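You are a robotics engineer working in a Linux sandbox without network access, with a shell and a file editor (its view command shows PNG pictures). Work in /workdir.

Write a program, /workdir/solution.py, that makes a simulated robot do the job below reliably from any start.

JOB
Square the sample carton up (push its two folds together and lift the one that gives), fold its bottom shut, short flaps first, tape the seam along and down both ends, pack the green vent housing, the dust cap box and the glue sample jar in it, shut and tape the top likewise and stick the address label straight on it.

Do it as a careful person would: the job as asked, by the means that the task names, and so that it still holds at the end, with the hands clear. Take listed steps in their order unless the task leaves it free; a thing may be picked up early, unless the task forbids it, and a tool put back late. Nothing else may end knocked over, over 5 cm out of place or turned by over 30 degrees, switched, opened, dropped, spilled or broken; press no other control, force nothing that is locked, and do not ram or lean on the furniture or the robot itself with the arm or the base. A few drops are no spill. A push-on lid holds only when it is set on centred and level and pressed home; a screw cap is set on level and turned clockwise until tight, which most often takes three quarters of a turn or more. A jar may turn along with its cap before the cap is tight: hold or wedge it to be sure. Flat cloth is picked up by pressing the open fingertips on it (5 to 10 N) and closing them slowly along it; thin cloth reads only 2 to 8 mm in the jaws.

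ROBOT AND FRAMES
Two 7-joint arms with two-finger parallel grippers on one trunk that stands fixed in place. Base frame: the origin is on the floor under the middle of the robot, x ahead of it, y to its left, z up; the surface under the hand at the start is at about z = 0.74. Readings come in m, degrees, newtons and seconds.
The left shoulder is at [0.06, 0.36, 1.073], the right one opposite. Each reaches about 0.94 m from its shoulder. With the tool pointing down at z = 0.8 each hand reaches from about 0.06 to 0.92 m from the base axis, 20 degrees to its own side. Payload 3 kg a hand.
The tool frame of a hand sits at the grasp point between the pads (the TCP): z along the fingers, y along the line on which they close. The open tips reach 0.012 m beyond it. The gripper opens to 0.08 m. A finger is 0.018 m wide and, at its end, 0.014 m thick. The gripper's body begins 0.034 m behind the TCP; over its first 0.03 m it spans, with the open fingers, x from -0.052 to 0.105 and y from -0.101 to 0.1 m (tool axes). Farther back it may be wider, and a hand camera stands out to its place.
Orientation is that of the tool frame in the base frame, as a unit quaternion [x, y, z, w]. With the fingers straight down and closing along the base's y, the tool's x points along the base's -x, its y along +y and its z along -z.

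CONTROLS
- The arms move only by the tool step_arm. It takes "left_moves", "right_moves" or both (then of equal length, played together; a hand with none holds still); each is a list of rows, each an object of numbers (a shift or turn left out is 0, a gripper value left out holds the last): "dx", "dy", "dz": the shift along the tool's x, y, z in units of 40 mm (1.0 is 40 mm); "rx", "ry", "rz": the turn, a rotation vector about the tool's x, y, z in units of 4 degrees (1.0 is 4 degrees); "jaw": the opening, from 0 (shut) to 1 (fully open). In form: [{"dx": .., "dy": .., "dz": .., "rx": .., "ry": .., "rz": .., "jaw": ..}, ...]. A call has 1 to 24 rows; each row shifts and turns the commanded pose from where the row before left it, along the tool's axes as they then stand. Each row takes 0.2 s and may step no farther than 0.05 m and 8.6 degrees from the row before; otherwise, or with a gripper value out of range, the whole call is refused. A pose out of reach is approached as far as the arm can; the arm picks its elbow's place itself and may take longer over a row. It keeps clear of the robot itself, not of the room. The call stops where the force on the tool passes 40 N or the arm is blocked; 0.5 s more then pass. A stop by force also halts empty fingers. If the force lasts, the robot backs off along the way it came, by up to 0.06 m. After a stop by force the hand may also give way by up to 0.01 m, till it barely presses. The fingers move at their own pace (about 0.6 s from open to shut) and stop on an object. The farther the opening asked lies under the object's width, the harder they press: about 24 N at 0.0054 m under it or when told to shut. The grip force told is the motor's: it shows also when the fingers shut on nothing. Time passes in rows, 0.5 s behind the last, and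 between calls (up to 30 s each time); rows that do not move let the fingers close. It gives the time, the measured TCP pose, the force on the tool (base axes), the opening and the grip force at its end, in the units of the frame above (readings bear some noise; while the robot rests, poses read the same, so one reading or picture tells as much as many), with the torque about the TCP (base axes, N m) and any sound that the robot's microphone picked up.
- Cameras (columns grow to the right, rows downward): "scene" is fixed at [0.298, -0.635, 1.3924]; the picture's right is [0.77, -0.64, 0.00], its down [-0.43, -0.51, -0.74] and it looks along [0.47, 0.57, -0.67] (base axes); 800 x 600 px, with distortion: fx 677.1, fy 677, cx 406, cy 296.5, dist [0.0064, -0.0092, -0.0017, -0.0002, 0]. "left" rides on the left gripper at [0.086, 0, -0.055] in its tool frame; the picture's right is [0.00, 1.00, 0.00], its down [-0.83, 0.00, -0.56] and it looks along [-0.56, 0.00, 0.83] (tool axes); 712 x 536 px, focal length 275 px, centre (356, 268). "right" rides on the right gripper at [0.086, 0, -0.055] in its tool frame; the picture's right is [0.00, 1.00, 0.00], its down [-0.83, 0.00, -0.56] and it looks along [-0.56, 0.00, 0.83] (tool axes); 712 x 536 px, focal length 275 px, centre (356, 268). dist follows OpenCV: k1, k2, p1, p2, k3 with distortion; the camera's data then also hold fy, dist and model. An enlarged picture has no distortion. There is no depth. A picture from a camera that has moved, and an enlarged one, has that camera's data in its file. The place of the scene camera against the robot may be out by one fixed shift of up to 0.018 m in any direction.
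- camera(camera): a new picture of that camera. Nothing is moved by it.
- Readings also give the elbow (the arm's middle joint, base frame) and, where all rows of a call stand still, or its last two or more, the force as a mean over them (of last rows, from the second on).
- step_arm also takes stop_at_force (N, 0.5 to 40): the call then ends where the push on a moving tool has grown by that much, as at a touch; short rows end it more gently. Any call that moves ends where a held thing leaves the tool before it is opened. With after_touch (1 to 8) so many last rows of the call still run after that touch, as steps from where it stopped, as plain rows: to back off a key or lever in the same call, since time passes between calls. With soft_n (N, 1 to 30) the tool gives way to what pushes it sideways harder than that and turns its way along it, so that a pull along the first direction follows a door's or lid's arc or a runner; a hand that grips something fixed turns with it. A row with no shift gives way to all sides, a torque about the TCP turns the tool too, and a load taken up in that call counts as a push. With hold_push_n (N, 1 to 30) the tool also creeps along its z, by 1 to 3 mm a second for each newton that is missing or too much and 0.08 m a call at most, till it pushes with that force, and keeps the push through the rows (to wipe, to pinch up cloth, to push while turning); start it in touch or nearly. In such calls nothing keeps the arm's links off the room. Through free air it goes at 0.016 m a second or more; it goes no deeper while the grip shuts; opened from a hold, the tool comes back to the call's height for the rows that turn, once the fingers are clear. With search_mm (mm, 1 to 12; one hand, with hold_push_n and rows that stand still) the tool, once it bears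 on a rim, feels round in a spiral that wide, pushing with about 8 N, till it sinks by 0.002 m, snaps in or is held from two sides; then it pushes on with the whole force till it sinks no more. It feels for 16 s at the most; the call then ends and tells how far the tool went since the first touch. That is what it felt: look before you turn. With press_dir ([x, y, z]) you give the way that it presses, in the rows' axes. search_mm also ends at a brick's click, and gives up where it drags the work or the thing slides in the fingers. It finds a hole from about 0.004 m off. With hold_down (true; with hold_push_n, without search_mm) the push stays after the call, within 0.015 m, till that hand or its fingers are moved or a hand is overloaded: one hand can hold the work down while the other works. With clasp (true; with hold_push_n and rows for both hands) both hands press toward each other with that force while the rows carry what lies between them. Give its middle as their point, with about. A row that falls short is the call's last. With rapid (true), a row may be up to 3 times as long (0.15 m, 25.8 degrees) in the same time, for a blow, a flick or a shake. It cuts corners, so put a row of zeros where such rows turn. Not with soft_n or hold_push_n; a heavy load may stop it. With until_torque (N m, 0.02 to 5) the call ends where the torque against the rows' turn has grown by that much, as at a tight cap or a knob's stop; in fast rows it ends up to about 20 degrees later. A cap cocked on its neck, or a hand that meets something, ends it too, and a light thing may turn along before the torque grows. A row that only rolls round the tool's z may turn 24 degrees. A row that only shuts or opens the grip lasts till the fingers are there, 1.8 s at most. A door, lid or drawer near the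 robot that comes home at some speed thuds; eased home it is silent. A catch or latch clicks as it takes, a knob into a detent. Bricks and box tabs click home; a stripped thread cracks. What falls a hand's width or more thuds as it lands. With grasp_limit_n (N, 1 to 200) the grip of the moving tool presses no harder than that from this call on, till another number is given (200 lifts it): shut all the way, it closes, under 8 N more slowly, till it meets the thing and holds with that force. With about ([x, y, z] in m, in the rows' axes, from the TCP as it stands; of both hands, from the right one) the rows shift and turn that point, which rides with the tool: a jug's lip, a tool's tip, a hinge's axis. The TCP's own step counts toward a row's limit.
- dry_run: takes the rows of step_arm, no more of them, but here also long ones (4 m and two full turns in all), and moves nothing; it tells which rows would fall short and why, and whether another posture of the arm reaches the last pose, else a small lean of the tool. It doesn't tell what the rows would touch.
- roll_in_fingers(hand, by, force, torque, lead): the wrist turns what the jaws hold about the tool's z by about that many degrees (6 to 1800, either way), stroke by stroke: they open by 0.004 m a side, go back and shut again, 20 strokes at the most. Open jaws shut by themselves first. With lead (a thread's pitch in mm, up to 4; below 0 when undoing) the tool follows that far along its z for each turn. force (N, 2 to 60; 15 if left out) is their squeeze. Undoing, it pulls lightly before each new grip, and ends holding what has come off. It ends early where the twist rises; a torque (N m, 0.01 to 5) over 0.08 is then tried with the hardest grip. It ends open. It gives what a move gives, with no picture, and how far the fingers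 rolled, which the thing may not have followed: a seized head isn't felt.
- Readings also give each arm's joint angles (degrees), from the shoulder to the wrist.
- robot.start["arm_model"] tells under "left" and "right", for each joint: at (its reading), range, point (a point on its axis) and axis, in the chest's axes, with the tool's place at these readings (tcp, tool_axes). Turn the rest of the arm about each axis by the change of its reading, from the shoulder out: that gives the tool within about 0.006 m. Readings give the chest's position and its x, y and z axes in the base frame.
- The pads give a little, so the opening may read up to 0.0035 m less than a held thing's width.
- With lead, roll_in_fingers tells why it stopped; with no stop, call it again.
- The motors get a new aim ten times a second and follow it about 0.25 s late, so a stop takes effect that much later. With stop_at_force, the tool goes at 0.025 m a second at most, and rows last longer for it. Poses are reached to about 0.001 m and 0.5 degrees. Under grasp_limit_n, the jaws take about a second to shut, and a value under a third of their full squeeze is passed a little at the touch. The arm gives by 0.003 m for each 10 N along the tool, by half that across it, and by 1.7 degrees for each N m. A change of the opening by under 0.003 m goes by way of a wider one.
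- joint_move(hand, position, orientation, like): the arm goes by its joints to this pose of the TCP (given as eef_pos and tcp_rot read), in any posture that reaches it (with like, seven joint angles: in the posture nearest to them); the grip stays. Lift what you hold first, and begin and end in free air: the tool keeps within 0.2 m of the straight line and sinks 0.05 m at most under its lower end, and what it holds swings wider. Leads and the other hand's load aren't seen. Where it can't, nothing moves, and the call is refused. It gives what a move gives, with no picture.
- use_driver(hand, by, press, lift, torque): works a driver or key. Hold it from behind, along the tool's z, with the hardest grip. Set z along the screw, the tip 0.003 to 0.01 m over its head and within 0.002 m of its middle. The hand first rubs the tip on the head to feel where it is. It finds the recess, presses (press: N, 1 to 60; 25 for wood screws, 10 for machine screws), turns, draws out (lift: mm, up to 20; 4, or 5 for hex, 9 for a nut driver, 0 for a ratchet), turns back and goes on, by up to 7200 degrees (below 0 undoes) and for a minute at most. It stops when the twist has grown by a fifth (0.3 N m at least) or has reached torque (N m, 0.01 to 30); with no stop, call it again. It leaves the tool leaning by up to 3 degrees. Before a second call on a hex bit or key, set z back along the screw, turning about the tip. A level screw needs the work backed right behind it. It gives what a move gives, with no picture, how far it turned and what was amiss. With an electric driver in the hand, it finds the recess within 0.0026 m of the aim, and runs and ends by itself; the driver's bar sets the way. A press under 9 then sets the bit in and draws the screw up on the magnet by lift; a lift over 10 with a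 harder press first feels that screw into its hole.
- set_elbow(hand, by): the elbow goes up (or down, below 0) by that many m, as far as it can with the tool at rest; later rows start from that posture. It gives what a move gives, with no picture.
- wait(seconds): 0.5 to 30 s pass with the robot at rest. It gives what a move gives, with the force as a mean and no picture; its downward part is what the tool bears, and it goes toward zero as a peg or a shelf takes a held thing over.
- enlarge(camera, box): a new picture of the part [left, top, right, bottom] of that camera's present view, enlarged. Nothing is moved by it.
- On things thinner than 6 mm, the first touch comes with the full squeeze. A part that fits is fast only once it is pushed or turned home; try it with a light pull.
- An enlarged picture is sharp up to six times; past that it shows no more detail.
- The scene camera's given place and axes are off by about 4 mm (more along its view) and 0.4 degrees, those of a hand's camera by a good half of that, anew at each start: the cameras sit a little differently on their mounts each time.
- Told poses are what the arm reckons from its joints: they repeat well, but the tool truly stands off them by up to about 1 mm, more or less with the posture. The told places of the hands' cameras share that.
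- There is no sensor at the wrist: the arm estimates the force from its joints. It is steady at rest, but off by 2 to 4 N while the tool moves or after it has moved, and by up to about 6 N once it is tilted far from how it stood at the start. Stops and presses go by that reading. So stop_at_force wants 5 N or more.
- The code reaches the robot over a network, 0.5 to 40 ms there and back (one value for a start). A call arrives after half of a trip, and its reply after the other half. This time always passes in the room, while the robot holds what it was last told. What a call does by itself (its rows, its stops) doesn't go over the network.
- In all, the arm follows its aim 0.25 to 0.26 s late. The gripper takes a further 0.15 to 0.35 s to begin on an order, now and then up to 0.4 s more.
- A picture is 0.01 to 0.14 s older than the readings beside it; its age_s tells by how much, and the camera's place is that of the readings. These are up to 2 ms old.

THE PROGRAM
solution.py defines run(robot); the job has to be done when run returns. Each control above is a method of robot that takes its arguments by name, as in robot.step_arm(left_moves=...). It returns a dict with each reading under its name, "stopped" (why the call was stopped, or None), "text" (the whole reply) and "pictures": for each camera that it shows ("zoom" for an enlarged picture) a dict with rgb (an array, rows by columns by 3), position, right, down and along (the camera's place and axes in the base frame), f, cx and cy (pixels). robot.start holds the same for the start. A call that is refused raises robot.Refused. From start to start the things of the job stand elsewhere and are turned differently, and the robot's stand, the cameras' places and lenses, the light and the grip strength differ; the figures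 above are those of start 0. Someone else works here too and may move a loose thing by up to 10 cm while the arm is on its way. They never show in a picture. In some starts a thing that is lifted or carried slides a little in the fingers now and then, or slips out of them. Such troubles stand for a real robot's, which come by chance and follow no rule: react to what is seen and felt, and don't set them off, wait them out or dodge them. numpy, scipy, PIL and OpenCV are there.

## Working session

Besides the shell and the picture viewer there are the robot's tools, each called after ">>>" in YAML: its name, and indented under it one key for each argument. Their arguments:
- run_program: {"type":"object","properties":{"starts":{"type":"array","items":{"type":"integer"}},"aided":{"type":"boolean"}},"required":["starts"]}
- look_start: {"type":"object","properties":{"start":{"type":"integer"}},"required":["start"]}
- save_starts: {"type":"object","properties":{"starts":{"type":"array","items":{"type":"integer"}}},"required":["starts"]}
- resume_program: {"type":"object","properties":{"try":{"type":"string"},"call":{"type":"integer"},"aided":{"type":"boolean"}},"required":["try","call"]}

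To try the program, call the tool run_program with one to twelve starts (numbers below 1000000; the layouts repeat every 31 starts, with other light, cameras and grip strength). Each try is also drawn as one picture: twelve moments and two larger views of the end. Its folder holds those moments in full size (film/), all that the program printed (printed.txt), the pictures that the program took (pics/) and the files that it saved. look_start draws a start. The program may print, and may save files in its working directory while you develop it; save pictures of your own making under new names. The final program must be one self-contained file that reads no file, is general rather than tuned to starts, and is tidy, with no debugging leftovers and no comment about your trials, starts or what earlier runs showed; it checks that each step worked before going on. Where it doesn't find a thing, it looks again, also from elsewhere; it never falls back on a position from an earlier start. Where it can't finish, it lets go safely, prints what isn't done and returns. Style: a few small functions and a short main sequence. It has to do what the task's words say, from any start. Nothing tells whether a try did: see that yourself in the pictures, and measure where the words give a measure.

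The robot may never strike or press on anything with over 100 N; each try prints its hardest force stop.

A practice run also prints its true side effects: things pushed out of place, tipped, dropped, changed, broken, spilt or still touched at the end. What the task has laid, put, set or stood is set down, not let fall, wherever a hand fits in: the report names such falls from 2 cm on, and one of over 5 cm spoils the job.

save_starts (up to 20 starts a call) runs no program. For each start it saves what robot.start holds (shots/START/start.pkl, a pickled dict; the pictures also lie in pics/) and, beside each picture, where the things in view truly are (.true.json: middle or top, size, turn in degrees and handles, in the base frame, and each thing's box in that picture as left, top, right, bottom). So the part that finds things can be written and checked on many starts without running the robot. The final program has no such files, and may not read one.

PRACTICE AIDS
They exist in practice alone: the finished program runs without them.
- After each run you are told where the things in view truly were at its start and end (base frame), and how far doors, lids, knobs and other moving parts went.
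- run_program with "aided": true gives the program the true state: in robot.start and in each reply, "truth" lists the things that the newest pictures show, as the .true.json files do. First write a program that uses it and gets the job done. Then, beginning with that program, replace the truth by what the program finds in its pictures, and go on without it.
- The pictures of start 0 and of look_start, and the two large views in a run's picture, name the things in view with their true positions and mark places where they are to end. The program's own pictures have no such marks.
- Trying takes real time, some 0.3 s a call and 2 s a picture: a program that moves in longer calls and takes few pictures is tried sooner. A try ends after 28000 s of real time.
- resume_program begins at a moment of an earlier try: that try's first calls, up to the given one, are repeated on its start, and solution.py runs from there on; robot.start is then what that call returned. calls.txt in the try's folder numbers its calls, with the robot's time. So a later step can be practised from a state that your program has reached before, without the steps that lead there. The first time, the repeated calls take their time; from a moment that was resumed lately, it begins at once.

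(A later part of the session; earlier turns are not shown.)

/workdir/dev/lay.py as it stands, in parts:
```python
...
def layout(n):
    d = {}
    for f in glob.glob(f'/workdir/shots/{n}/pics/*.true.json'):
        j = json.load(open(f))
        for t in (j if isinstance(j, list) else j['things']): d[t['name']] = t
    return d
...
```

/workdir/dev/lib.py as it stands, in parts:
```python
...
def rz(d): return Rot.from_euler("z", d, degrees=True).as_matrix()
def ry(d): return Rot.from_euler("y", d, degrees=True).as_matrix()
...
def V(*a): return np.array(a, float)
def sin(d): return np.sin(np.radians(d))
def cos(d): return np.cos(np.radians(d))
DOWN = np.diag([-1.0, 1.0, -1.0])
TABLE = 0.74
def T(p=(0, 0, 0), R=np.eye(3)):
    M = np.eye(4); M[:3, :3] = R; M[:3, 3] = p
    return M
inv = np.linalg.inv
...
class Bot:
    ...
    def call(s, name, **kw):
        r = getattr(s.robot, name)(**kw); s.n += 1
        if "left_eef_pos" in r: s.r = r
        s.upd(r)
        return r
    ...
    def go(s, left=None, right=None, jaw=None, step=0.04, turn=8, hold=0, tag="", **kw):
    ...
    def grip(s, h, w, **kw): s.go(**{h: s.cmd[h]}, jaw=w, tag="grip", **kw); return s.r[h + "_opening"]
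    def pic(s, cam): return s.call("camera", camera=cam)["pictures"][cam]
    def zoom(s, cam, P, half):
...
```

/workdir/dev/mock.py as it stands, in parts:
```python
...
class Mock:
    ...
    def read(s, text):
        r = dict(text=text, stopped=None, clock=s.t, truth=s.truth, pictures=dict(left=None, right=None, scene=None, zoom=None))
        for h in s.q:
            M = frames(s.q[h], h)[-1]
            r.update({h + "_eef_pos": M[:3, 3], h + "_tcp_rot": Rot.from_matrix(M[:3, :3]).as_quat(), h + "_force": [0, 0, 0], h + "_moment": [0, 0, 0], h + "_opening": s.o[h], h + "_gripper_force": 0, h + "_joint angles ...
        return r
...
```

```bash
cd /workdir && for r in 013_start17 015_start17 022_start17 030_start17 032_start17 033_start17 035_start17 036_start17 037_start17 041_start17; do echo "=== $r"; awk '/^def run\(robot\)/{p=1} p{print} /^_run|^_inner|^run0/{exit}' runs/$r/solution.py | head -40 | grep -v '^$' | head -n -1 | cut -c1-260; done; cat dev/tail.py
```

```text
=== 013_start17
def run(robot):
    b = Bot(robot)
    b.pic("scene")
    C1 = T([.68, -.21, TABLE])
    drag(b, cframe(b), C1)
    C = cframe(b)
    stage1(b, C)
    b.pic("scene")
    def both(a):
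        over = np.interp(a, [5, 12, 25, 50, 90], [.012, .009, .003, .003, .002])
        return (lstop(C, np.interp(a, [20, 65], [0, 34]), .12 + .003 * sin(a) - over, np.interp(a, [20, 65], [-.001, .001])),
                rpad(C, -.12 - .16 * cos(a) - .003 * sin(a) + .001 + over, .16 * sin(a) - .004, np.interp(a, [60, 86], [14, 8])))
    a0 = b.T["left wall"]["now"]
    b.go(right=rpad(C, -.29, .16, 14), jaw=.08)
    b.go(right=[T([0, -.012, .03]) @ both(a0)[1], T([0, -.012, 0]) @ both(a0)[1]])
    for aa in (np.arange(a0, 60, 4), np.arange(62, 87, 4)):
        L, R = zip(*[both(a) for a in aa])
        b.go(left=L, right=R, tag="arc"); b.state()
    b.go(right=rtop(C, 86, -.005, 4), step=.003, turn=1, hold=1, tag="top"); b.state()
    b.pic("scene")
    b.go(left=[lstop(C, 34, .15, .04), lstop(C, 20, .3, .2)]); b.state()
    for a1 in (100, 115, 130):
        b.go(right=[rtop(C, a, -.005, 4) for a in np.linspace(a1 - 12, a1, 5)], hold=2, tag="over"); b.state()
    b.pic("scene")
    for a1 in (118, 106, 94):
        b.go(right=[rtop(C, a, -.002, 4) for a in np.linspace(a1 + 9, a1, 4)], hold=2, tag="back"); b.state()
    b.go(right=[rtop(C, 94, .003, 6), T([0, -.05, 0]) @ rtop(C, 94, .003, 6), T([0, -.05, .1]) @ rtop(C, 94, .003, 6)], step=.01); b.state()
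    b.call("wait", seconds=10); b.state()
    b.pic("scene")
=== 015_start17
def run(robot):
    b = Bot(robot)
    b.pic("scene")
    C = T([.681, -.208, TABLE])
    b.call("wait", seconds=15); b.state()
    b.go(right=[rtop(C, a, -.002, 4) for a in np.linspace(128, 100, 8)], hold=2, tag="back"); b.state()
    b.go(right=[rtop(C, 94, .002, 4), rtop(C, 80, .004, 4), rtop(C, 68, .008, 4), rtop(C, 68, .08, 4)], step=.01); b.state()
    b.pic("scene")
    upend(b, cframe(b))
    b.pic("scene"); b.pic("left"); b.pic("right")
    for k, v in b.fresh.items(): print(k, *[v[a] for a in v if a not in ("name", "box", "moves", "shut_open", "handles")])
=== 022_start17
def run(robot):
    b = Bot(robot)
    b.pic("scene")
    B = T([.691, -.2, TABLE], rz(64.7))
    B1 = T([.68, -.16, TABLE], rz(68))
    swing(b, B, B1)
    b.pic("right")
    B = bframe(b)
    hz = .178
    S = B @ T([-.025, 0, 0])
    out = lambda z, y=.145: S @ T([0, -y, z], DOWN)
    b.go(left=claw(B, .16, .3), right=out(.29), jaw=dict(left=.08, right=0))
    b.go(left=claw(B, .135, hz + .06), right=out(.25))
    b.go(right=out(.245, .176))
    b.go(right=out(.245, .176), jaw=.08, hold=2)
    b.pic("left")
    aa = np.linspace(4, 98, 20)
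    r = lambda a: min(.06, .024 / sin(a))
    b.go(left=[claw(B, .12 - r(a) * sin(a) + .003 * cos(a), hz + r(a) * cos(a) + .003 * sin(a)) for a in aa],
         right=[endpush(S, -1, hz, a, np.interp(a, [0, 90], [.056, .038])) for a in aa], hold=2, tag="short"); b.state()
    b.pic("right"); b.pic("scene")
    ww = np.linspace(.075, .03, 10)
    b.go(left=[claw(B, .096, hz, w) for w in ww], jaw=ww, hold=3, tag="draw"); b.state()
    b.pic("right")
    up = T([0, 0, .06])
    b.go(right=[out(.29), B @ T([-.1, -.12, .3], DOWN), up @ sidepush(B, -1, .182, -15, .06), sidepush(B, -1, .182, -15, .06)], jaw=.06); b.state()
    R = lambda a: np.interp(a, [0, 90], [.065, .03])
    b.go(right=[sidepush(B, -1, .182, a, R(a)) for a in range(0, 61, 6)], tag="two"); b.state()
    b.go(left=[claw(B, .096, hz + .003, .03), claw(B, .135, hz + .02, .03)], step=.01); b.state()
    b.go(right=[sidepush(B, -1, .182, a, R(a)) for a in range(60, 97, 6)], tag="two"); b.state()
    b.go(left=[straddle(B, .14, .182 + .075, .035), straddle(B, .09, .182 + .06, .035)], jaw=.08); b.state()
    b.go(left=[straddle(B, .09, .182 + .045, 0), straddle(B, .09, .183, 0)], step=.006, hold=2, tag="straddle"); b.state()
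    b.go(right=[up @ b.cmd["right"], T([.68, -.45, 1.0], rz(70) @ DOWN)]); b.state()
    b.pic("scene"); b.pic("left"); b.pic("right"); b.state(); bframe(b)
=== 030_start17
def run(robot):
    b = Bot(robot)
    b.pic("scene"); b.pic("right")
    B = bframe(b); hz = .178
    out = lambda s, z, y=.145: B @ T([0, s * y, z], DOWN)
    b.go(left=out(1, .29), right=out(-1, .29), jaw=0)
    b.go(left=out(1, .25), right=out(-1, .25))
    b.go(left=out(1, .235, .176), right=out(-1, .235, .176))
    b.go(left=out(1, .235, .176), right=out(-1, .235, .176), jaw=.08, hold=3); b.state()
    R = lambda a: np.interp(a, [0, 70, 100, 160], [.045, .038, .028, .028])
    def push(s, a):
        r = R(a)
        y = .12 - r * sin(a) + .003 * cos(a); z = hz + r * cos(a) + .003 * sin(a)
        return B @ T([0, s * y, z], rx(-s * np.interp(a, [10, 80, 120], [0, 10, 5])) @ DOWN) @ T([0, s * np.interp(a, [70, 100], [.054, .04]), -.012])
    def sweep(a0, a1):
        aa = np.linspace(a0, a1, int(abs(a1 - a0) / 6) + 2)
        b.go(left=[push(1, a) for a in aa], right=[push(-1, a) for a in aa], hold=2, tag=f"short{a1}"); b.state()
    for a0, a1 in ((0, 90), (90, 110), (110, 125), (125, 140), (140, 155), (155, 170), (170, 185)):
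        sweep(a0, a1)
        if np.linalg.norm(b.force("right")) > 28: break
    b.pic("scene")
    sweep(a1, 60)
    b.go(left=out(1, .29), right=out(-1, .29))
    b.pic("scene"); b.state()
=== 032_start17
def run(robot):
    b = Bot(robot)
    b.pic("scene"); b.pic("right")
    B = bframe(b); hz = .178; hl = hz + .004
    up = T([0, 0, .06])
    tl = lambda a: np.interp(a, [0, 60], [5, 22])
    side = lambda a, r: dict(left=flap_push(B, 0, hl, a, r, tl(a)), right=flap_push(B, 180, hl, a, r, tl(a)) @ FLIP)
    b.go(left=T([.6, .05, 1.04], rz(20) @ DOWN), right=T([.75, -.36, 1.04], rz(20) @ DOWN))
    b.go(**{h: up @ M for h, M in side(-18, .06).items()}, jaw=.08)
    b.go(**side(-18, .06)); b.state()
    R = lambda a: np.interp(a, [0, 90], [.05, .038])
    for aa in (range(0, 31, 6), range(36, 61, 6), range(66, 91, 6), range(80, 29, -10)):
        b.go(left=[side(a, R(a))["left"] for a in aa], right=[side(a, R(a))["right"] for a in aa], hold=2, tag="long"); b.state()
    b.go(**{h: up @ M for h, M in side(20, .06).items()})
    b.go(right=T([.7, -.6, .98], DOWN), left=straddle(B, .09, hl + .09), jaw=.08); b.state()
    b.pic("left")
    b.go(left=[straddle(B, .09, hl + .045, 0), straddle(B, .09, hl - .001, 0)], step=.008, hold=2, tag="straddle"); b.state()
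    b.pic("left")
    b.pic("right")
    g = b.T["red tape gun"]; print(g)
    G = T(g["centre"], rz(g["yaw"]))
    b.go(right=T([0, 0, .06]) @ G @ H, jaw=.06)
    b.go(right=G @ H, step=.02, hold=2)
    b.grip("right", 0)
    b.go(right=T([0, 0, .1]) @ G @ H, step=.02)
    yaw = np.degrees(np.arctan2(B[1, 0], B[0, 0])) - 90
    at = lambda y, z, phi, x=0: gun_at((B @ V(x, y, z, 1))[:3], phi, yaw) @ H
    b.go(right=T([.68, -.52, 1.0], DOWN))
    b.go(right=at(-.12, .15, 0, -.16))
    b.go(right=at(-.165, .13, 0, -.1))
    b.go(right=at(-.16, .13, 0), step=.02, hold=2)
    b.pic("right"); b.pic("scene"); b.pic("left"); b.state(); bframe(b)
=== 033_start17
def run(robot):
    b = Bot(robot)
    b.pic("scene"); b.pic("left")
    B = bframe(b); hz = .178; hl = hz + .004
    print(b.r["left_eef_pos"], b.r["left_force"], b.r["left_moment"])
    yaw = np.degrees(np.arctan2(B[1, 0], B[0, 0])) - 90
    at = lambda y, z, phi, x=0: gun_at((B @ V(x, y, z, 1))[:3], phi, yaw) @ H
    def st():
        b.state(); print("   ", [v for k, v in b.fresh.items() if "tape" in k and "gun" not in k], b.r["right_moment"])
    b.go(left=straddle(B, .09, hl + .012, 0, t=30)); st()
    b.go(left=straddle(B, .09, hl - .006, 0, t=30), step=.008, hold=2, tag="straddle"); st()
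    b.pic("left")
    b.go(right=at(-.14, .13, 0), step=.01, hold=2); st()
    b.go(right=at(-.128, .13, 0), step=.003, hold=4, tag="press"); st()
    b.go(right=at(-.128, .185, 0), step=.006, hold=1, tag="up"); st()
    b.go(right=[at(-.123 - .007 * cos(a), .185 + .009 * sin(a), 0) for a in range(15, 91, 15)], tag="edge"); st()
    b.go(right=at(-.06, .194, 0), step=.006, hold=1, tag="top"); st()
    b.pic("right"); b.pic("scene"); b.pic("left"); st()
=== 035_start17
def run(robot):
    b = Bot(robot)
    b.pic("scene"); b.pic("left")
    B = bframe(b); hz = .178; hl = hz + .004
    yaw = np.degrees(np.arctan2(B[1, 0], B[0, 0])) - 90
    at = lambda y, z, phi, x=0: gun_at((B @ V(x, y, z, 1))[:3], phi, yaw) @ H
    def st():
        b.state(); print("   ", [v for k, v in b.fresh.items() if "tape" in k and "gun" not in k], b.r["right_moment"])
    b.cmd['left'][2, 3] -= .0145; b.cmd['right'][2, 3] -= .004
    b.go(right=at(-.06, .194, 0))
    b.go(left=straddle(B, .09, hl + .03, 0, t=30), step=.01); st()
    b.go(left=[anchor(B, hl + .03, .07), anchor(B, hl + .015)])
    b.go(left=anchor(B, hl - .004), step=.006, hold=2, tag="anchor"); st()
    b.pic("left")
    b.go(right=at(.04, .194, 0), step=.008, tag="top"); st()
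    b.go(right=[at(y, .194, np.interp(y, [.04, .123], [0, 40])) for y in np.linspace(.04, .123, 12)], tag="top"); st()
    b.pic("left")
    b.go(right=[at(.123 + .007 * sin(a), .185 + .009 * cos(a), 40 + a / 4.5) for a in range(15, 91, 15)], tag="edge"); st()
    b.go(right=at(.129, .13, 60), step=.006, hold=1, tag="down"); st()
    b.pic("left")
    for phi in (50, 40, 34, 28, 20):
        b.go(right=at(.129 + max(0, .024 * cos(phi) - .0105 * sin(phi) - .0125), .13, phi), turn=3, hold=2, tag=f"cut{phi}"); print(b.r["right_moment"])
    b.pic("left")
    b.go(right=at(.17, .13, 20), step=.006, tag="away"); st()
    b.pic("scene"); b.pic("left")
=== 036_start17
def run(robot):
    b = Bot(robot)
    b.pic("scene"); b.pic("left")
    B = bframe(b); hz = .178; hl = hz + .004
    yaw = np.degrees(np.arctan2(B[1, 0], B[0, 0])) - 90
    at = lambda y, z, phi, x=0: gun_at((B @ V(x, y, z, 1))[:3], phi, yaw) @ H
    def st():
        b.state(); print("   roller", np.round(1000 * (inv(B) @ b.pose("right") @ inv(H) @ np.r_[ROLLER, 1])[:3], 1), b.r["right_moment"])
    b.cmd = dict(left=anchor(B, hl - .004), right=at(.123, .194, 40))
    b.go(left=anchor(B, hl - .010), step=.006, hold=2, tag="anchor"); st()
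    b.go(right=[at(.124 + .0125 * sin(a), .185 + .0105 * cos(a), 40 + a / 4.5) for a in range(15, 91, 15)], tag="edge"); st()
    b.go(right=[at(.135, .178, 60), at(.131, .172, 60)], hold=2, tag="down"); st()
    b.go(right=at(.131, .13, 60), step=.006, hold=2, tag="down"); st()
    b.pic("left")
    for phi in (50, 40, 34, 28, 20):
        b.go(right=at(.131 + max(0, .024 * cos(phi) - .0105 * sin(phi) - .0125), .13, phi), turn=3, hold=2, tag=f"cut{phi}"); print(b.r["right_moment"])
    b.pic("left")
    b.go(right=at(.17, .13, 20), step=.006, tag="away"); st()
    b.go(left=[anchor(B, hl + .03), anchor(B, hl + .03, .15, .1)])
    b.pic("scene"); b.pic("left")
=== 037_start17
def run(robot):
    b = Bot(robot)
    b.pic("scene"); b.pic("left")
    B = T([.68,-.161,TABLE], rz(69)); hz = .178; hl = hz + .004
    yaw = -21
    at = lambda y, z, phi, x=0: gun_at((B @ V(x, y, z, 1))[:3], phi, yaw) @ H
    G = T([0.769, -0.662, 0.769], rz(-16))
    b.go(right=[at(.2, .15, 20), at(.2, .22, 10), at(.1, .22, 0, -.18), T([.62, -.52, 1.0], DOWN), T([0, 0, .06]) @ G @ H])
    b.go(right=T([0, 0, .01]) @ G @ H, step=.02)
    b.go(right=T([0, 0, -.002]) @ G @ H, step=.004, hold=2)
    b.grip("right", .06)
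    b.go(right=T([0, 0, .1]) @ G @ H); b.pic("right"); print(b.T["red tape gun"])
    b.go(right=[T([.75, -.45, 1.05], rz(70) @ DOWN), B @ T([0, -.13, .24], rz(90) @ DOWN)], left=[anchor(B, hl + .08, .15, .1), straddle(B, .15, hl + .04, t=20)], jaw=.08)
    b.pic("right"); b.pic("left"); b.zoom("scene", [1.09, -.27, .88], .2)
=== 041_start17
def run(robot):
    b = Bot(robot)
    b.pic("scene"); b.pic("right")
    B = bframe(b)
    b.go(left=T([.62, -.02, 1.04], rz(-60) @ DOWN), right=T([.72, -.33, 1.04], rz(90) @ DOWN))
    flip(b, B)
    b.pic("left"); b.pic("right"); b.pic("scene")
    B = bframe(b); hl = .103; up = T([0, 0, .06])
    side = lambda a, r=.06: {h: flap_pull(B, s, hl, a, r, np.interp(a, [-60, 0], [0, 12])) @ F for h, s, F in (("left", 0, np.eye(4)), ("right", 180, FLIP))}
    path = lambda f, aa: {h: [f(a)[h] for a in aa] for h in ("left", "right")}
    lift = lambda d: {h: up @ M for h, M in d.items()}
    b.go(**lift(side(12)), jaw=.08); b.go(**side(12))
    for a0, a1 in ((0, -30), (-30, -60), (-60, -90)):
        b.go(**path(side, np.linspace(a0, a1, 6)), hold=2, tag="flare"); b.state()
    b.call("wait", seconds=7)
    b.go(**path(side, np.linspace(-90, -20, 8))); b.go(**lift(side(-20))); b.state()
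    b.pic("left"); b.pic("right"); b.pic("scene")

_run = run
def run(robot):
    try: _run(robot)
    except Exception:
        import traceback; print(traceback.format_exc()[-900:])
    print(" " * 3200)
```

```bash
cd /workdir && cat dev/mock.py dev/kin.py dev/off.py dev/lay.py
```

```text
# kinematic stand-in for the robot, for offline checks of reach
exec(open('/workdir/dev/off.py').read())
class Mock:
    class Refused(Exception): pass
    def __init__(s, poses, truth=(), q=None):
        s.q = {}; s.cmd = {}; s.truth = list(truth); s.t = 0; s.o = dict(left=.08, right=.08)
        for h, path in poses.items():
            s.q[h] = track(path, h, show=False)[0] if q is None else ik(path[-1], np.radians(q[h]), h)[0]; s.cmd[h] = path[-1]
        s.start = s.read("")
    def read(s, text):
        r = dict(text=text, stopped=None, clock=s.t, truth=s.truth, pictures=dict(left=None, right=None, scene=None, zoom=None))
        for h in s.q:
            M = frames(s.q[h], h)[-1]
            r.update({h + "_eef_pos": M[:3, 3], h + "_tcp_rot": Rot.from_matrix(M[:3, :3]).as_quat(), h + "_force": [0, 0, 0], h + "_moment": [0, 0, 0], h + "_opening": s.o[h], h + "_gripper_force": 0, h + "_joint angles": np.degrees(s.q[h])})
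        return r
    def step_arm(s, left_moves=None, right_moves=None, **kw):
        text = ""
        for h, rows in (("left", left_moves), ("right", right_moves)):
            worst = 0; marg = 999
            for row in rows or []:
                g = lambda k: row.get(k, 0)
                s.cmd[h] = s.cmd[h] @ T(V(g("dx"), g("dy"), g("dz")) * .04, Rot.from_rotvec(V(g("rx"), g("ry"), g("rz")) * 4, degrees=True).as_matrix())
                s.q[h], w, m = track([s.cmd[h]], h, s.q[h], False); worst = max(worst, w); marg = min(marg, m)
                if "jaw" in row: s.o[h] = row["jaw"] * .08
            if worst > .003 or marg < 8: text += f" !!{h} err {worst*1000:.0f} marg {marg:.0f}"
        s.t += .5 + .2 * len(left_moves or right_moves)
        return s.read(text)
    def camera(s, **kw): return s.read("")
    enlarge = wait = camera
# offline Panda kinematics in the robot's joint readings
import numpy as np
LO = np.radians([-164, -99, -164, 6, -164, -33, -209]); HI = np.radians([164, 99, 164, 174, 164, 179, 119])
DH = [(0, 0, 0), (0, 0, -1), (0, .316, 1), (.0825, 0, 1), (-.0825, .384, -1), (0, 0, 1), (.088, 0, 1)]
MIR = np.diag([1., -1, 1, 1])
def frames(q, h):
    s = [q[0], q[1], q[2], -q[3], q[4], np.pi - q[5], q[6]]
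    M = np.eye(4); M[:3, 3] = (.06, -.36, 1.073); out = []
    for (a, d, al), t in zip(DH, s):
        c, n = np.cos(t), np.sin(t); ca = 1 - abs(al)
        M = M @ np.array([[c, -n, 0, a], [n * ca, c * ca, -al, -al * d], [n * al, c * al, ca, ca * d], [0, 0, 0, 1]])
        out.append(M)
    out.append(M @ np.array([[-1., 0, 0, 0], [0, -1, 0, 0], [0, 0, 1, .207], [0, 0, 0, 1]]))
    return out if h == "right" else [MIR @ F @ MIR for F in out]
SG = np.array([1, 1, 1, -1, 1, -1, 1])
def ik(M, q, h, it=30, null=0.05):
    if h == "left": M = MIR @ M @ MIR
    q = np.array(q, float); lo = LO.copy(); lo[3] = np.radians(20)
    for k in range(it):
        F = frames(q, "right"); E = F[-1]
        Z = np.array([f[:3, 2] for f in F[:7]]) * SG[:, None]; O = np.array([f[:3, 3] for f in F[:7]])
        J = np.vstack([np.cross(Z, E[:3, 3] - O).T, Z.T * .3])
        e = np.r_[M[:3, 3] - E[:3, 3], .3 * Rot.from_matrix(M[:3, :3] @ E[:3, :3].T).as_rotvec()]
        Ji = J.T @ np.linalg.inv(J @ J.T + 2e-4 * np.eye(6))
        u = (2 * q - lo - HI) / (HI - lo)
        dq = Ji @ e
        if k < it - 3:
            n = np.linalg.svd(J)[2][-1]; dq = dq - n * np.clip(n @ (u ** 5 * 3 + .15 * u), -1, 1) * null
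        dq *= min(1, .3 / (abs(dq).max() + 1e-9))
        q = np.clip(q + dq, lo, HI)
    return q, np.linalg.norm(e)
HOME = np.radians([5, 20, 3, 110, 0, 50, 0])
def track(path, h, q=HOME, show=True, names=None):
    A = frames(q, h)[-1]; worst = 0; marg = 999
    for i, B in enumerate(path):
        n = int(max(1, dist(A, B) / .04, ang(A, B) / 10)); w = 0; m = 999
        for k in range(n):
            q, e = ik(blend(A, B, (k + 1) / n), q, h, 8); w = max(w, e)
            lo = LO.copy(); lo[3] = np.radians(27); m = min(m, np.degrees(np.minimum(q - lo, HI - q).min()))
        A = B; worst = max(worst, w); marg = min(marg, m)
        if show:
            F = frames(q, h)
            print(names[i] if names else i, f"err {w*1000:.0f} marg {m:.0f}", np.degrees(q).round().astype(int), "elbow", F[3][:3, 3].round(2), "wrist", F[5][:3, 3].round(2))
    return q, worst, marg
import json, numpy as np, cv2, sys
exec(open('/workdir/dev/lib.py').read())
def load(path):
    p = {k: (np.array(v) if isinstance(v, list) else v) for k, v in json.load(open(path[:-4] + '.json')).items()}
    p['rgb'] = cv2.imread(path)[:, :, ::-1].copy()
    return p
def ortho(pic, M, x0, x1, y0, y1, res):
    xs = np.arange(x0, x1, res); ys = np.arange(y1, y0, -res)
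    X, Y = np.meshgrid(xs, ys)
    P = np.stack([X, Y, 0 * X], -1).reshape(-1, 3) @ M[:3, :3].T + M[:3, 3]
    uv = proj(pic, P).reshape(*X.shape, 2).astype(np.float32) - .5
    return cv2.remap(pic['rgb'], uv[..., 0], uv[..., 1], cv2.INTER_LINEAR)
def grid(im, x0, x1, y0, y1, res, g):
    for x in np.arange(np.ceil(x0 / g) * g, x1, g):
        u = int(round((x - x0) / res)); cv2.putText(im, f'{x*1000:.0f}', (u - 10, 12), 0, .35, (0, 255, 255))
        for y in np.arange(np.ceil(y0 / g) * g, y1, g):
            v = int(round((y1 - y) / res)); cv2.circle(im, (u, v), 1, (0, 255, 255), -1); cv2.putText(im, f'{y*1000:.0f}', (0, v + 3), 0, .35, (0, 255, 255))
    return im
def save(p, im): cv2.imwrite(p, np.ascontiguousarray(im[:, :, ::-1]))
def ray(pic, u, v):
    d = pic['along'] + pic['right'] * (u - pic['cx']) / pic['f'] + pic['down'] * (v - pic['cy']) / pic['f']
    return d / np.linalg.norm(d)
def tri(obs):
    A = np.zeros((3, 3)); b = np.zeros(3)
    for pic, u, v in obs:
        d = ray(pic, u, v); Q = np.eye(3) - np.outer(d, d); A += Q; b += Q @ pic['position']
    return np.linalg.solve(A, b)
exec(open('/workdir/dev/kin.py').read())
import json, glob
def layout(n):
    d = {}
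    for f in glob.glob(f'/workdir/shots/{n}/pics/*.true.json'):
        j = json.load(open(f))
        for t in (j if isinstance(j, list) else j['things']): d[t['name']] = t
    return d
def flat(d):
    import numpy as np
    if 'sample carton' in d: return d['sample carton']['centre'], d['sample carton']['yaw']
    i = d['sample carton inside']; a = np.radians(i['yaw'] + 90)
    return [i['top'][0] + .0445 * np.cos(a), i['top'][1] + .0445 * np.sin(a), .742], i['yaw']
```

View /workdir/start0/pics/000_scene.png

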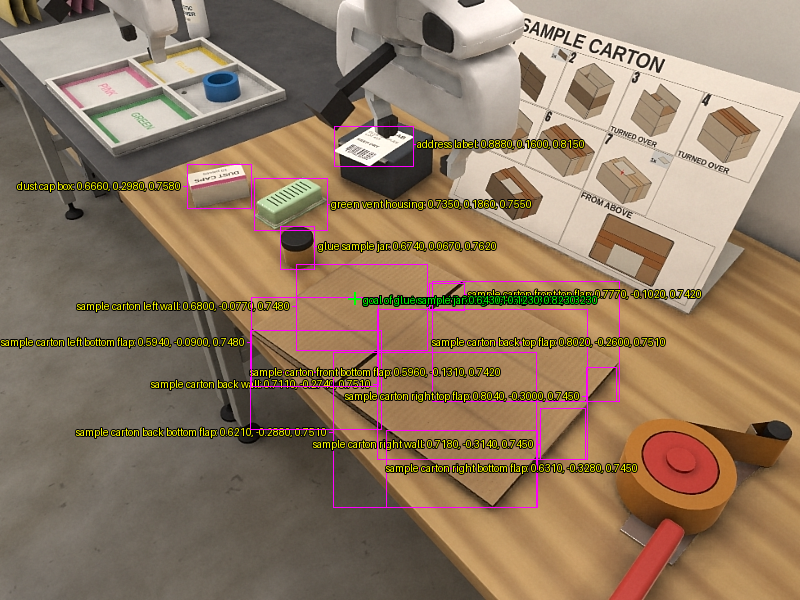

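```bash
cd /workdir && ./pr 260 | head -40; ls runs/042_start30/pics; cat runs/042_start30/calls.txt | cut -c1-100; ./mo 3 520 -6
```

```text
runs/042_start30
{name: address label, centre: [0.885, 0.102, 0.815], size: [0.076, 0.114, 0.0], yaw: -79.0, tilt: 0, foot_top_z: [0.814, 0.816]}
#1 2s l [660 100 950] e[0 0 0] a0.3 F[1 0 1] o0.0799 q[ 11 26 14 102 -8 53 -52]
#1 2s r [ 739 -181 951] e[-1 -1 1] a0.3 F[1 1 0] o0.0799 q[ 3 29 9 103 43 39 -92]
#2 4s r [828 3 866] e[ 0 -1 1] a0.2 F[ 4 -1 1] o0.0799 q[ 8 67 21 58 48 42 -99]
 L [{name: address label, centre: [0.885, 0.102, 0.815], size: [0.076, 0.114, 0.0], yaw: -79.0, tilt: 0, foot_top_z: [0.814, 0.816]}, {name: label feeder, centre: [0.91, 0.107, 0.777], size: [0.12, 0.118, 0.075], yaw: -79.0, tilt: 0
#5 7s l [795 84 826] e[-1 -1 1] a0.3 F[-4 -2 4] o0.0401 q[ 50 61 -40 84 -74 6 33]
#7 9s l [834 92 814] e[ 0 0 -1] a0.2 F[-3 -3 0] o0.0401 q[ 41 65 -34 75 -68 8 23]
 L [{name: address label, centre: [0.885, 0.102, 0.815], size: [0.076, 0.114, 0.0], yaw: -79.0, tilt: 0, foot_top_z: [0.814, 0.816]}, {name: label feeder, centre: [0.91, 0.107, 0.777], size: [0.12, 0.118, 0.075], yaw: -79.0, tilt: 0
#10 10s grip l [835 92 824] e[ 1 0 10] a1.8 F[-7 2 16] o0.0055 q[ 43 64 -36 75 -69 8 26]
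 L [{name: address label, centre: [0.885, 0.102, 0.82], size: [0.076, 0.114, 0.0], yaw: -79.0, tilt: 0, foot_top_z: [0.815, 0.825]}, {name: label feeder, centre: [0.911, 0.107, 0.777], size: [0.12, 0.118, 0.075], yaw: -79.0, tilt: 0
000_left.json
000_left.png
000_right.json
000_right.png
000_scene.json
000_scene.png
003_right.json
003_right.png
004_zoom.json
004_zoom.png
007_left.json
007_left.png
009_zoom.json
009_zoom.png
010_left.json
010_left.png
012_zoom.json
012_zoom.png
013_left.json
013_left.png
1 2.5 s step_arm
2 4.2 s step_arm
3 4.2 s camera
4 4.3 s enlarge
5 6.6 s step_arm
6 6.6 s camera
7 9.1 s step_arm
8 9.1 s enlarge
9 9.1 s camera
10 10.2 s step_arm
11 10.2 s enlarge
12 10.3 s camera
```

View /workdir/v/m.jpg

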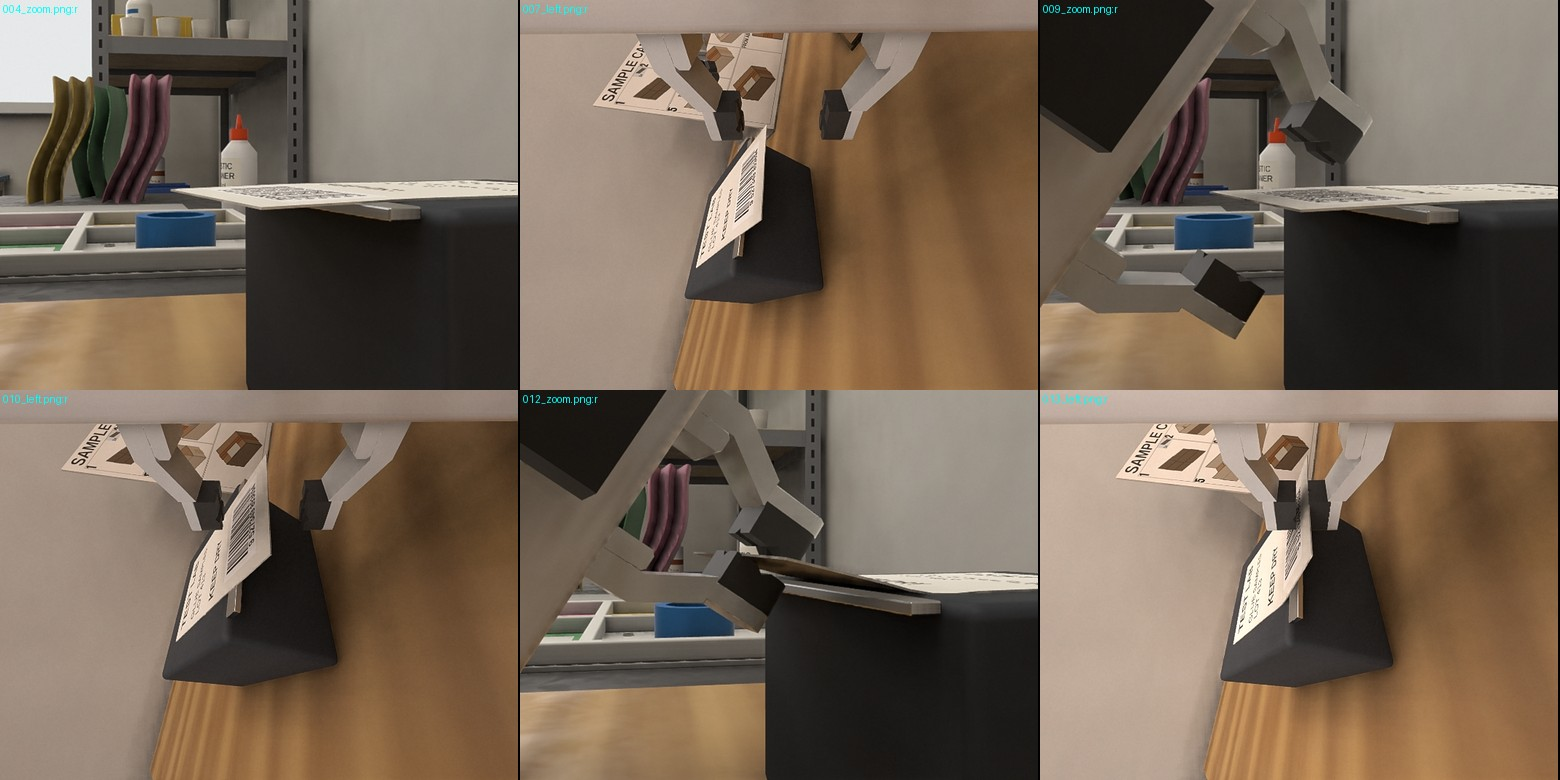

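```bash
cd /workdir && ls runs/037_start17/pics | tail; ls runs/003_start4/pics runs/004_start4/pics | grep zoom | head -20; python3 -c "
exec(open('dev/lay.py').read())
d=layout(17)
for k in d:
    if 'carton' not in k: print({a:b for a,b in d[k].items() if a!='box'})
"; cp runs/037_start17/pics/$(ls runs/037_start17/pics | grep zoom.png | tail -1) v/board.png
```

```text
202_right.json
202_right.png
204_right.json
204_right.png
205_left.json
205_left.png
206_scene.json
206_scene.png
207_zoom.json
207_zoom.png
003_zoom.json
003_zoom.png
004_zoom.json
004_zoom.png
010_zoom.json
010_zoom.png
003_zoom.json
003_zoom.png
005_zoom.json
005_zoom.png
007_zoom.json
007_zoom.png
009_zoom.json
009_zoom.png
014_zoom.json
014_zoom.png
017_zoom.json
017_zoom.png
020_zoom.json
020_zoom.png
{'name': 'green vent housing', 'centre': [0.57, 0.078, 0.755], 'size': [0.11, 0.054, 0.03], 'yaw': -88.0, 'tilt': 0, 'foot_top_z': [0.74, 0.77]}
{'name': 'dust cap box', 'centre': [0.677, 0.145, 0.758], 'size': [0.09, 0.05, 0.036], 'yaw': -1.0, 'tilt': 0, 'foot_top_z': [0.74, 0.776]}
{'name': 'glue sample jar', 'centre': [0.888, -0.111, 0.762], 'size': [0.047, 0.047, 0.045], 'yaw': -27.0, 'tilt': 0, 'foot_top_z': [0.74, 0.785]}
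{'name': 'address label', 'centre': [0.89, 0.084, 0.815], 'size': [0.076, 0.114, 0.0], 'yaw': -110.0, 'tilt': 0, 'foot_top_z': [0.814, 0.816]}
```

View /workdir/v/board.png

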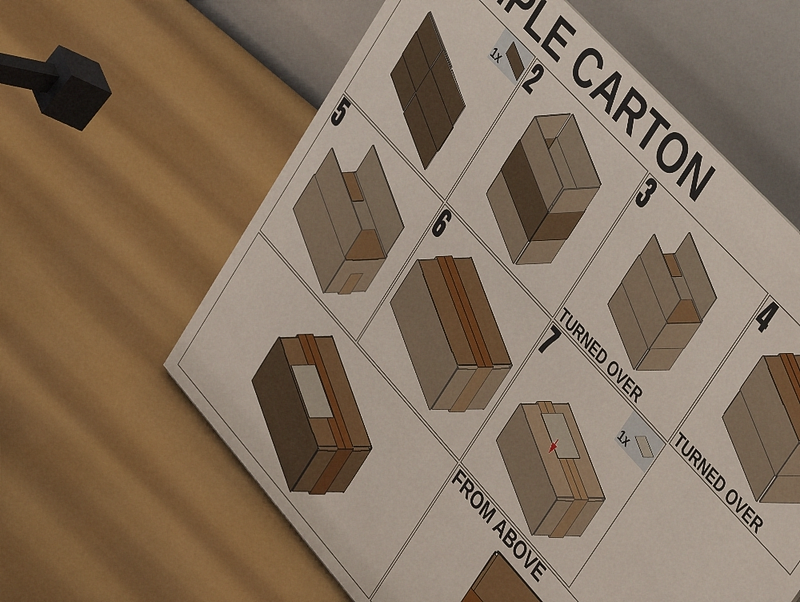

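```bash
cd /workdir && cat > dev/e2.py <<'EOF'

def tab(L, x, z=0, t=35):
    # label frame: x from the free end toward the feeder; jaws close nearly vertically
    return L @ T([x, 0, z], ry(-(90 - t)) @ rz(-90) @ DOWN)

def run(robot):
    b = Bot(robot)
    L = T([.885, .102, .815], rz(11))
    def st(): print("   L", [(t["centre"], t["yaw"], t["tilt"], t["foot_top_z"]) for n, t in b.fresh.items() if "label" in n])
    def see(x, z, k): b.zoom("right", (L @ V(x, 0, z, 1))[:3], k); st()
    h0 = -.030
    peel = lambda s, th: tab(L, h0 + s - (.021 + s) * cos(th), (.021 + s) * sin(th), th)
    b.go(left=tab(L, -.050, .006), step=.005, hold=1)
    b.grip("left", .012); see(-.04, 0, .07)
    b.go(left=peel(0, 35), jaw=0, hold=4); see(-.04, 0, .07)
    b.go(right=L @ T([-.05, -.15, .08], rz(75) @ ry(-55) @ DOWN))
    b.go(left=[peel(0, 50), peel(.015, 50)], step=.003, hold=2); see(0, .03, .11)
    b.go(left=peel(.045, 50), step=.003, hold=2); see(0, .03, .11)
    b.go(left=peel(.075, 50), step=.003, hold=2); see(0, .03, .11)
    b.go(left=peel(.11, 50), step=.003, hold=2); see(0, .04, .11)
    b.pic("left")
    print(b.T["sample carton"], b.T["back wall"])
EOF
./mk dev/fo.py dev/e2.py
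```

```text
(no output)
```

>>> resume_program:
  try: "042_start30"
  call: 7
  aided: true

```text
start 30: the program ran to its end; ended at 26 s after 15 calls; force stops 0; side effects: lab label is still touched; picture: runs/043_start30/film.png
truly, at the start (base frame, m): sample carton middle [0.716, -0.231, 0.742], turned -75.0 degrees; green vent housing middle [0.597, 0.045, 0.755], turned 101.0 degrees; sample carton inside top [0.673, -0.242, 0.823], turned -75.0 degrees; dust cap box middle [0.622, 0.172, 0.758], turned -31.0 degrees; glue sample jar middle [0.641, -0.059, 0.762], turned 84.0 degrees; address label middle [0.885, 0.102, 0.815], turned -79.0 degrees; label feeder middle [0.91, 0.107, 0.777], turned -79.0 degrees; sample carton back bottom flap middle [0.669, -0.409, 0.751], turned to 0.0 degrees (shut 90.0, open 0.0); sample carton front bottom flap middle [0.627, -0.254, 0.742], turned to 0.0 degrees (shut 90.0, open 0.0); sample carton left bottom flap middle [0.621, -0.215, 0.748], turned to 0.0 degrees (shut 90.0, open 0.0); sample carton right bottom flap middle [0.683, -0.447, 0.745], turned to -0.0 degrees (shut 90.0, open 0.0); sample carton back wall middle [0.757, -0.385, 0.751], turned to 178.0 degrees (shut 90.0, open 0.0); sample carton left wall middle [0.705, -0.192, 0.748], turned to 2.0 degrees (shut 90.0, open 0.0); sample carton right wall middle [0.767, -0.424, 0.745], turned to 2.0 degrees (shut 90.0, open 0.0); sample carton left top flap middle [0.79, -0.17, 0.748], turned to 0.0 degrees (shut 90.0, open 0.0)
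truly, at the end (base frame, m): green vent housing middle [0.597, 0.045, 0.755], turned 101.0 degrees; sample carton inside top [0.673, -0.242, 0.823], turned -75.0 degrees; dust cap box middle [0.622, 0.172, 0.758], turned -31.0 degrees; glue sample jar middle [0.641, -0.059, 0.762], turned 84.0 degrees; address label middle [0.908, 0.106, 0.875], turned -79.0 degrees; label feeder middle [0.91, 0.107, 0.777], turned -79.0 degrees; sample carton left top flap middle [0.79, -0.17, 0.748], turned to 0.0 degrees (shut 90.0, open 0.0); sample carton front top flap middle [0.804, -0.207, 0.742], turned to 0.0 degrees (shut 90.0, open 0.0); sample carton left wall middle [0.705, -0.192, 0.748], turned to 2.0 degrees (shut 90.0, open 0.0); leaflet middle [1.062, -0.291, 0.873], turned -90.0 degrees; sample carton left bottom flap middle [0.621, -0.215, 0.748], turned to 0.0 degrees (shut 90.0, open 0.0); sample carton back top flap middle [0.845, -0.362, 0.751], turned to 0.0 degrees (shut 90.0, open 0.0); sample carton front bottom flap middle [0.627, -0.254, 0.742], turned to 0.0 degrees (shut 90.0, open 0.0); sample carton back wall middle [0.757, -0.385, 0.751], turned to 178.0 degrees (shut 90.0, open 0.0); sample carton right top flap middle [0.852, -0.402, 0.745], turned to -0.0 degrees (shut 90.0, open 0.0); sample carton right wall middle [0.767, -0.424, 0.745], turned to 2.0 degrees (shut 90.0, open 0.0)
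truly, parts that move: sample carton back bottom flap turns from 90 (shut) to 0 (open) degrees: 0 at the start, 0 to 0 on the way, 0 at the end; sample carton front bottom flap turns from 90 (shut) to 0 (open) degrees: 0 at the start, 0 to 0 on the way, 0 at the end; sample carton left bottom flap turns from 90 (shut) to 0 (open) degrees: 0 at the start, 0 to 0 on the way, 0 at the end; sample carton right bottom flap turns from 90 (shut) to 0 (open) degrees: -0 at the start, -0 to -0 on the way, -0 at the end; sample carton back wall turns from 90 (shut) to 0 (open) degrees: 178 at the start, 178 to 178 on the way, 178 at the end; sample carton left wall turns from 90 (shut) to 0 (open) degrees: 2 at the start, 2 to 2 on the way, 2 at the end; sample carton right wall turns from 90 (shut) to 0 (open) degrees: 2 at the start, 2 to 2 on the way, 2 at the end; sample carton left top flap turns from 90 (shut) to 0 (open) degrees: 0 at the start, 0 to 0 on the way, 0 at the end
```

```bash
cd /workdir && ./pr 200; ./mo 4 400 -7
```

```text
runs/043_start30
#1 10s l [836 92 821] e[ 0 -1 0] a0.2 F[-2 -1 -2] o0.0401 q[ 41 64 -33 75 -68 8 22]
#2 11s grip l [836 92 821] e[ 0 -1 0] a0.4 F[-3 -1 0] o0.012 q[ 40 64 -32 75 -67 9 21]
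 L [([0.885, 0.102, 0.817], -79.0, 0, [0.815, 0.82]), ([0.91, 0.107, 0.777], -79.0, 0, [0.74, 0.815])]
#4 13s l [841 93 832] e[2 0 5] a0.8 F[-1 0 6] o0.0005 q[ 40 63 -33 74 -67 9 21]
 L [([0.887, 0.102, 0.826], -79.0, 0, [0.815, 0.837]), ([0.91, 0.107, 0.777], -79.0, 0, [0.74, 0.815])]
#6 15s r [862 -55 895] e[-2 -1 0] a0.3 F[2 0 0] o0.0799 q[ 7 82 20 25 37 65 -92]
#7 17s l [848 94 843] e[0 0 0] a0.1 F[-1 -1 0] o0.0005 q[ 22 58 -5 73 -48 21 -17]
 L [([0.892, 0.104, 0.832], -79.0, 6, [0.815, 0.849]), ([0.91, 0.107, 0.777], -79.0, 0, [0.74, 0.815])]
#9 20s l [859 96 866] e[ 1 -1 1] a0.1 F[-2 -1 0] o0.0005 q[ 21 57 -3 71 -46 23 -21]
 L [([0.9, 0.105, 0.844], -79.0, 30, [0.815, 0.872]), ([0.91, 0.107, 0.777], -79.0, 0, [0.74, 0.815])]
#11 23s l [870 98 890] e[1 0 1] a0.1 F[-2 -2 -1] o0.0005 q[ 19 57 -1 68 -44 26 -24]
 L [([0.904, 0.105, 0.855], -79.0, 46, [0.815, 0.895]), ([0.91, 0.107, 0.777], -79.0, 0, [0.74, 0.815])]
#13 26s l [882 101 916] e[1 0 1] a0.1 F[-2 -1 0] o0.0005 q[ 18 57 1 65 -42 29 -29]
 L [([0.908, 0.106, 0.875], -79.0, 59, [0.827, 0.922]), ([0.91, 0.107, 0.777], -79.0, 0, [0.74, 0.815])]
{name: sample carton, centre: [0.716, -0.231, 0.742], size: [0.24, 0.101, 0.004], yaw: -75.0, tilt: 0, foot_top_z: [0.74, 0.743]} {name: sample carton back wall, centre: [0.757, -0
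```

View /workdir/v/m.jpg

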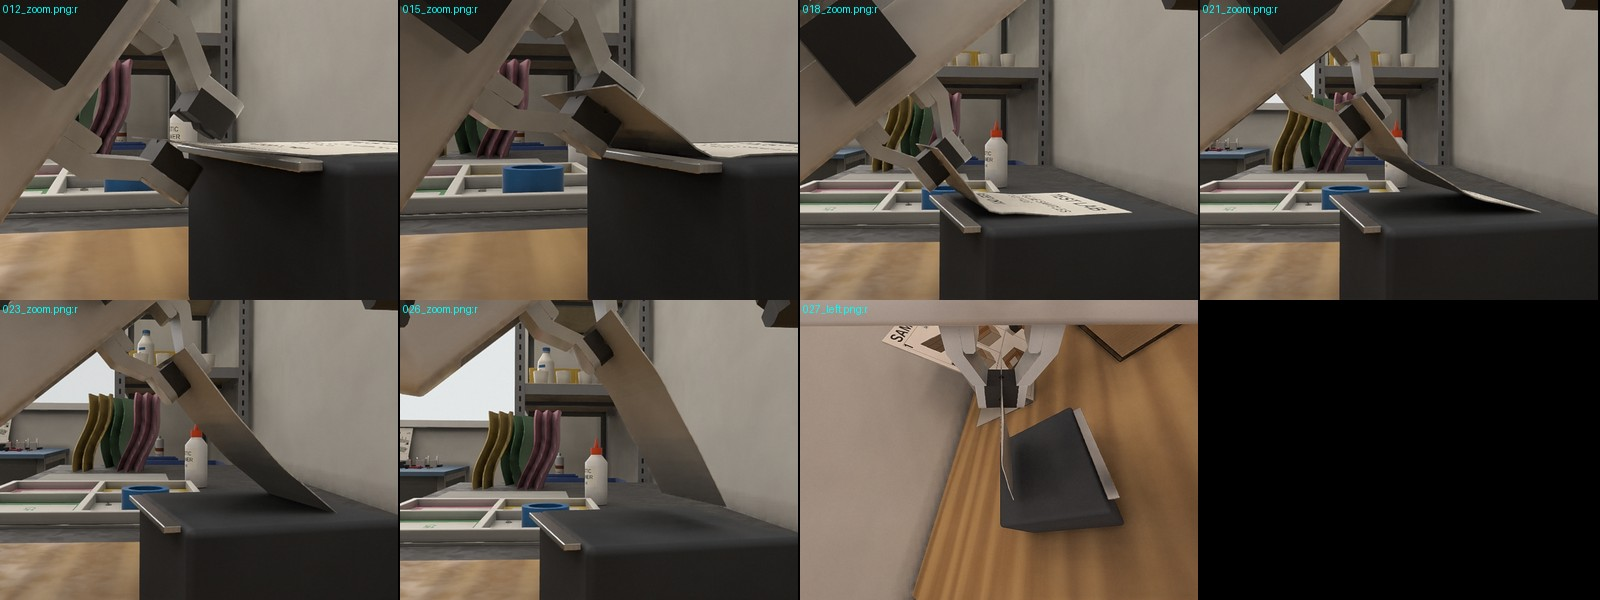

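```bash
cd /workdir && cat > dev/e2.py <<'EOF'

def tab(L, x, z=0, t=35):
    # label frame: x from the free end toward the feeder; jaws close nearly vertically
    return L @ T([x, 0, z], ry(-(90 - t)) @ rz(-90) @ DOWN)

def run(robot):
    b = Bot(robot)
    b.pic("scene")
    L = T([.89, .084, .815], rz(-20))
    B = T([.68, -.161, TABLE], rz(69))
    K = B @ T([.04, 0, .184], rz(-90))
    def st(): print("   L", [((inv(K) @ np.r_[t["centre"], 1])[:3], t["yaw"], t["tilt"], t["foot_top_z"]) for n, t in b.fresh.items() if "address" in n])
    def see(x=0, z=.02, k=.1): b.zoom("right", (K @ V(x, 0, z, 1))[:3], k); st()
    h0 = -.019
    peel = lambda L, s, th, dz=0: tab(L, h0 + s - (.031 + s) * cos(th), (.031 + s) * sin(th) + dz, th)
    b.go(left=[T([.62, .02, 1.04], rz(-90) @ DOWN), tab(L, -.12, .08), tab(L, -.09, .015)], right=[T([.72, -.35, 1.05], rz(90) @ DOWN), K @ T([0, -.17, .02], rz(90) @ ry(-50) @ DOWN)], jaw=.04)
    b.go(left=tab(L, -.05, .008), step=.008)
    b.go(left=peel(L, 0, 35), jaw=0, step=.002, hold=3)
    b.go(left=[peel(L, 0, 50), peel(L, .11, 50)], step=.006)
    b.go(left=[tab(L, -.05, .25, 50), tab(K, -.007, .12, 45)]); see(0, .05)
    b.go(left=tab(K, -.007, .087, 45), step=.01, hold=2); see(0, .04)
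    b.go(left=tab(K, -.025, .06, 45), step=.005, hold=2); see(0, .03)
    b.go(left=peel(K, 0, 60, .002), step=.005, hold=2); see()
    b.grip("left", .02); see()
    b.go(left=b.cmd["left"] @ T([0, 0, -.012]), step=.003, hold=1); see()
    b.go(left=b.cmd["left"] @ T([0, 0, -.03]), step=.003, hold=1); see()
    b.call("wait", seconds=4); see()
EOF
./mk dev/fo.py dev/e2.py
```

```text
(no output)
```

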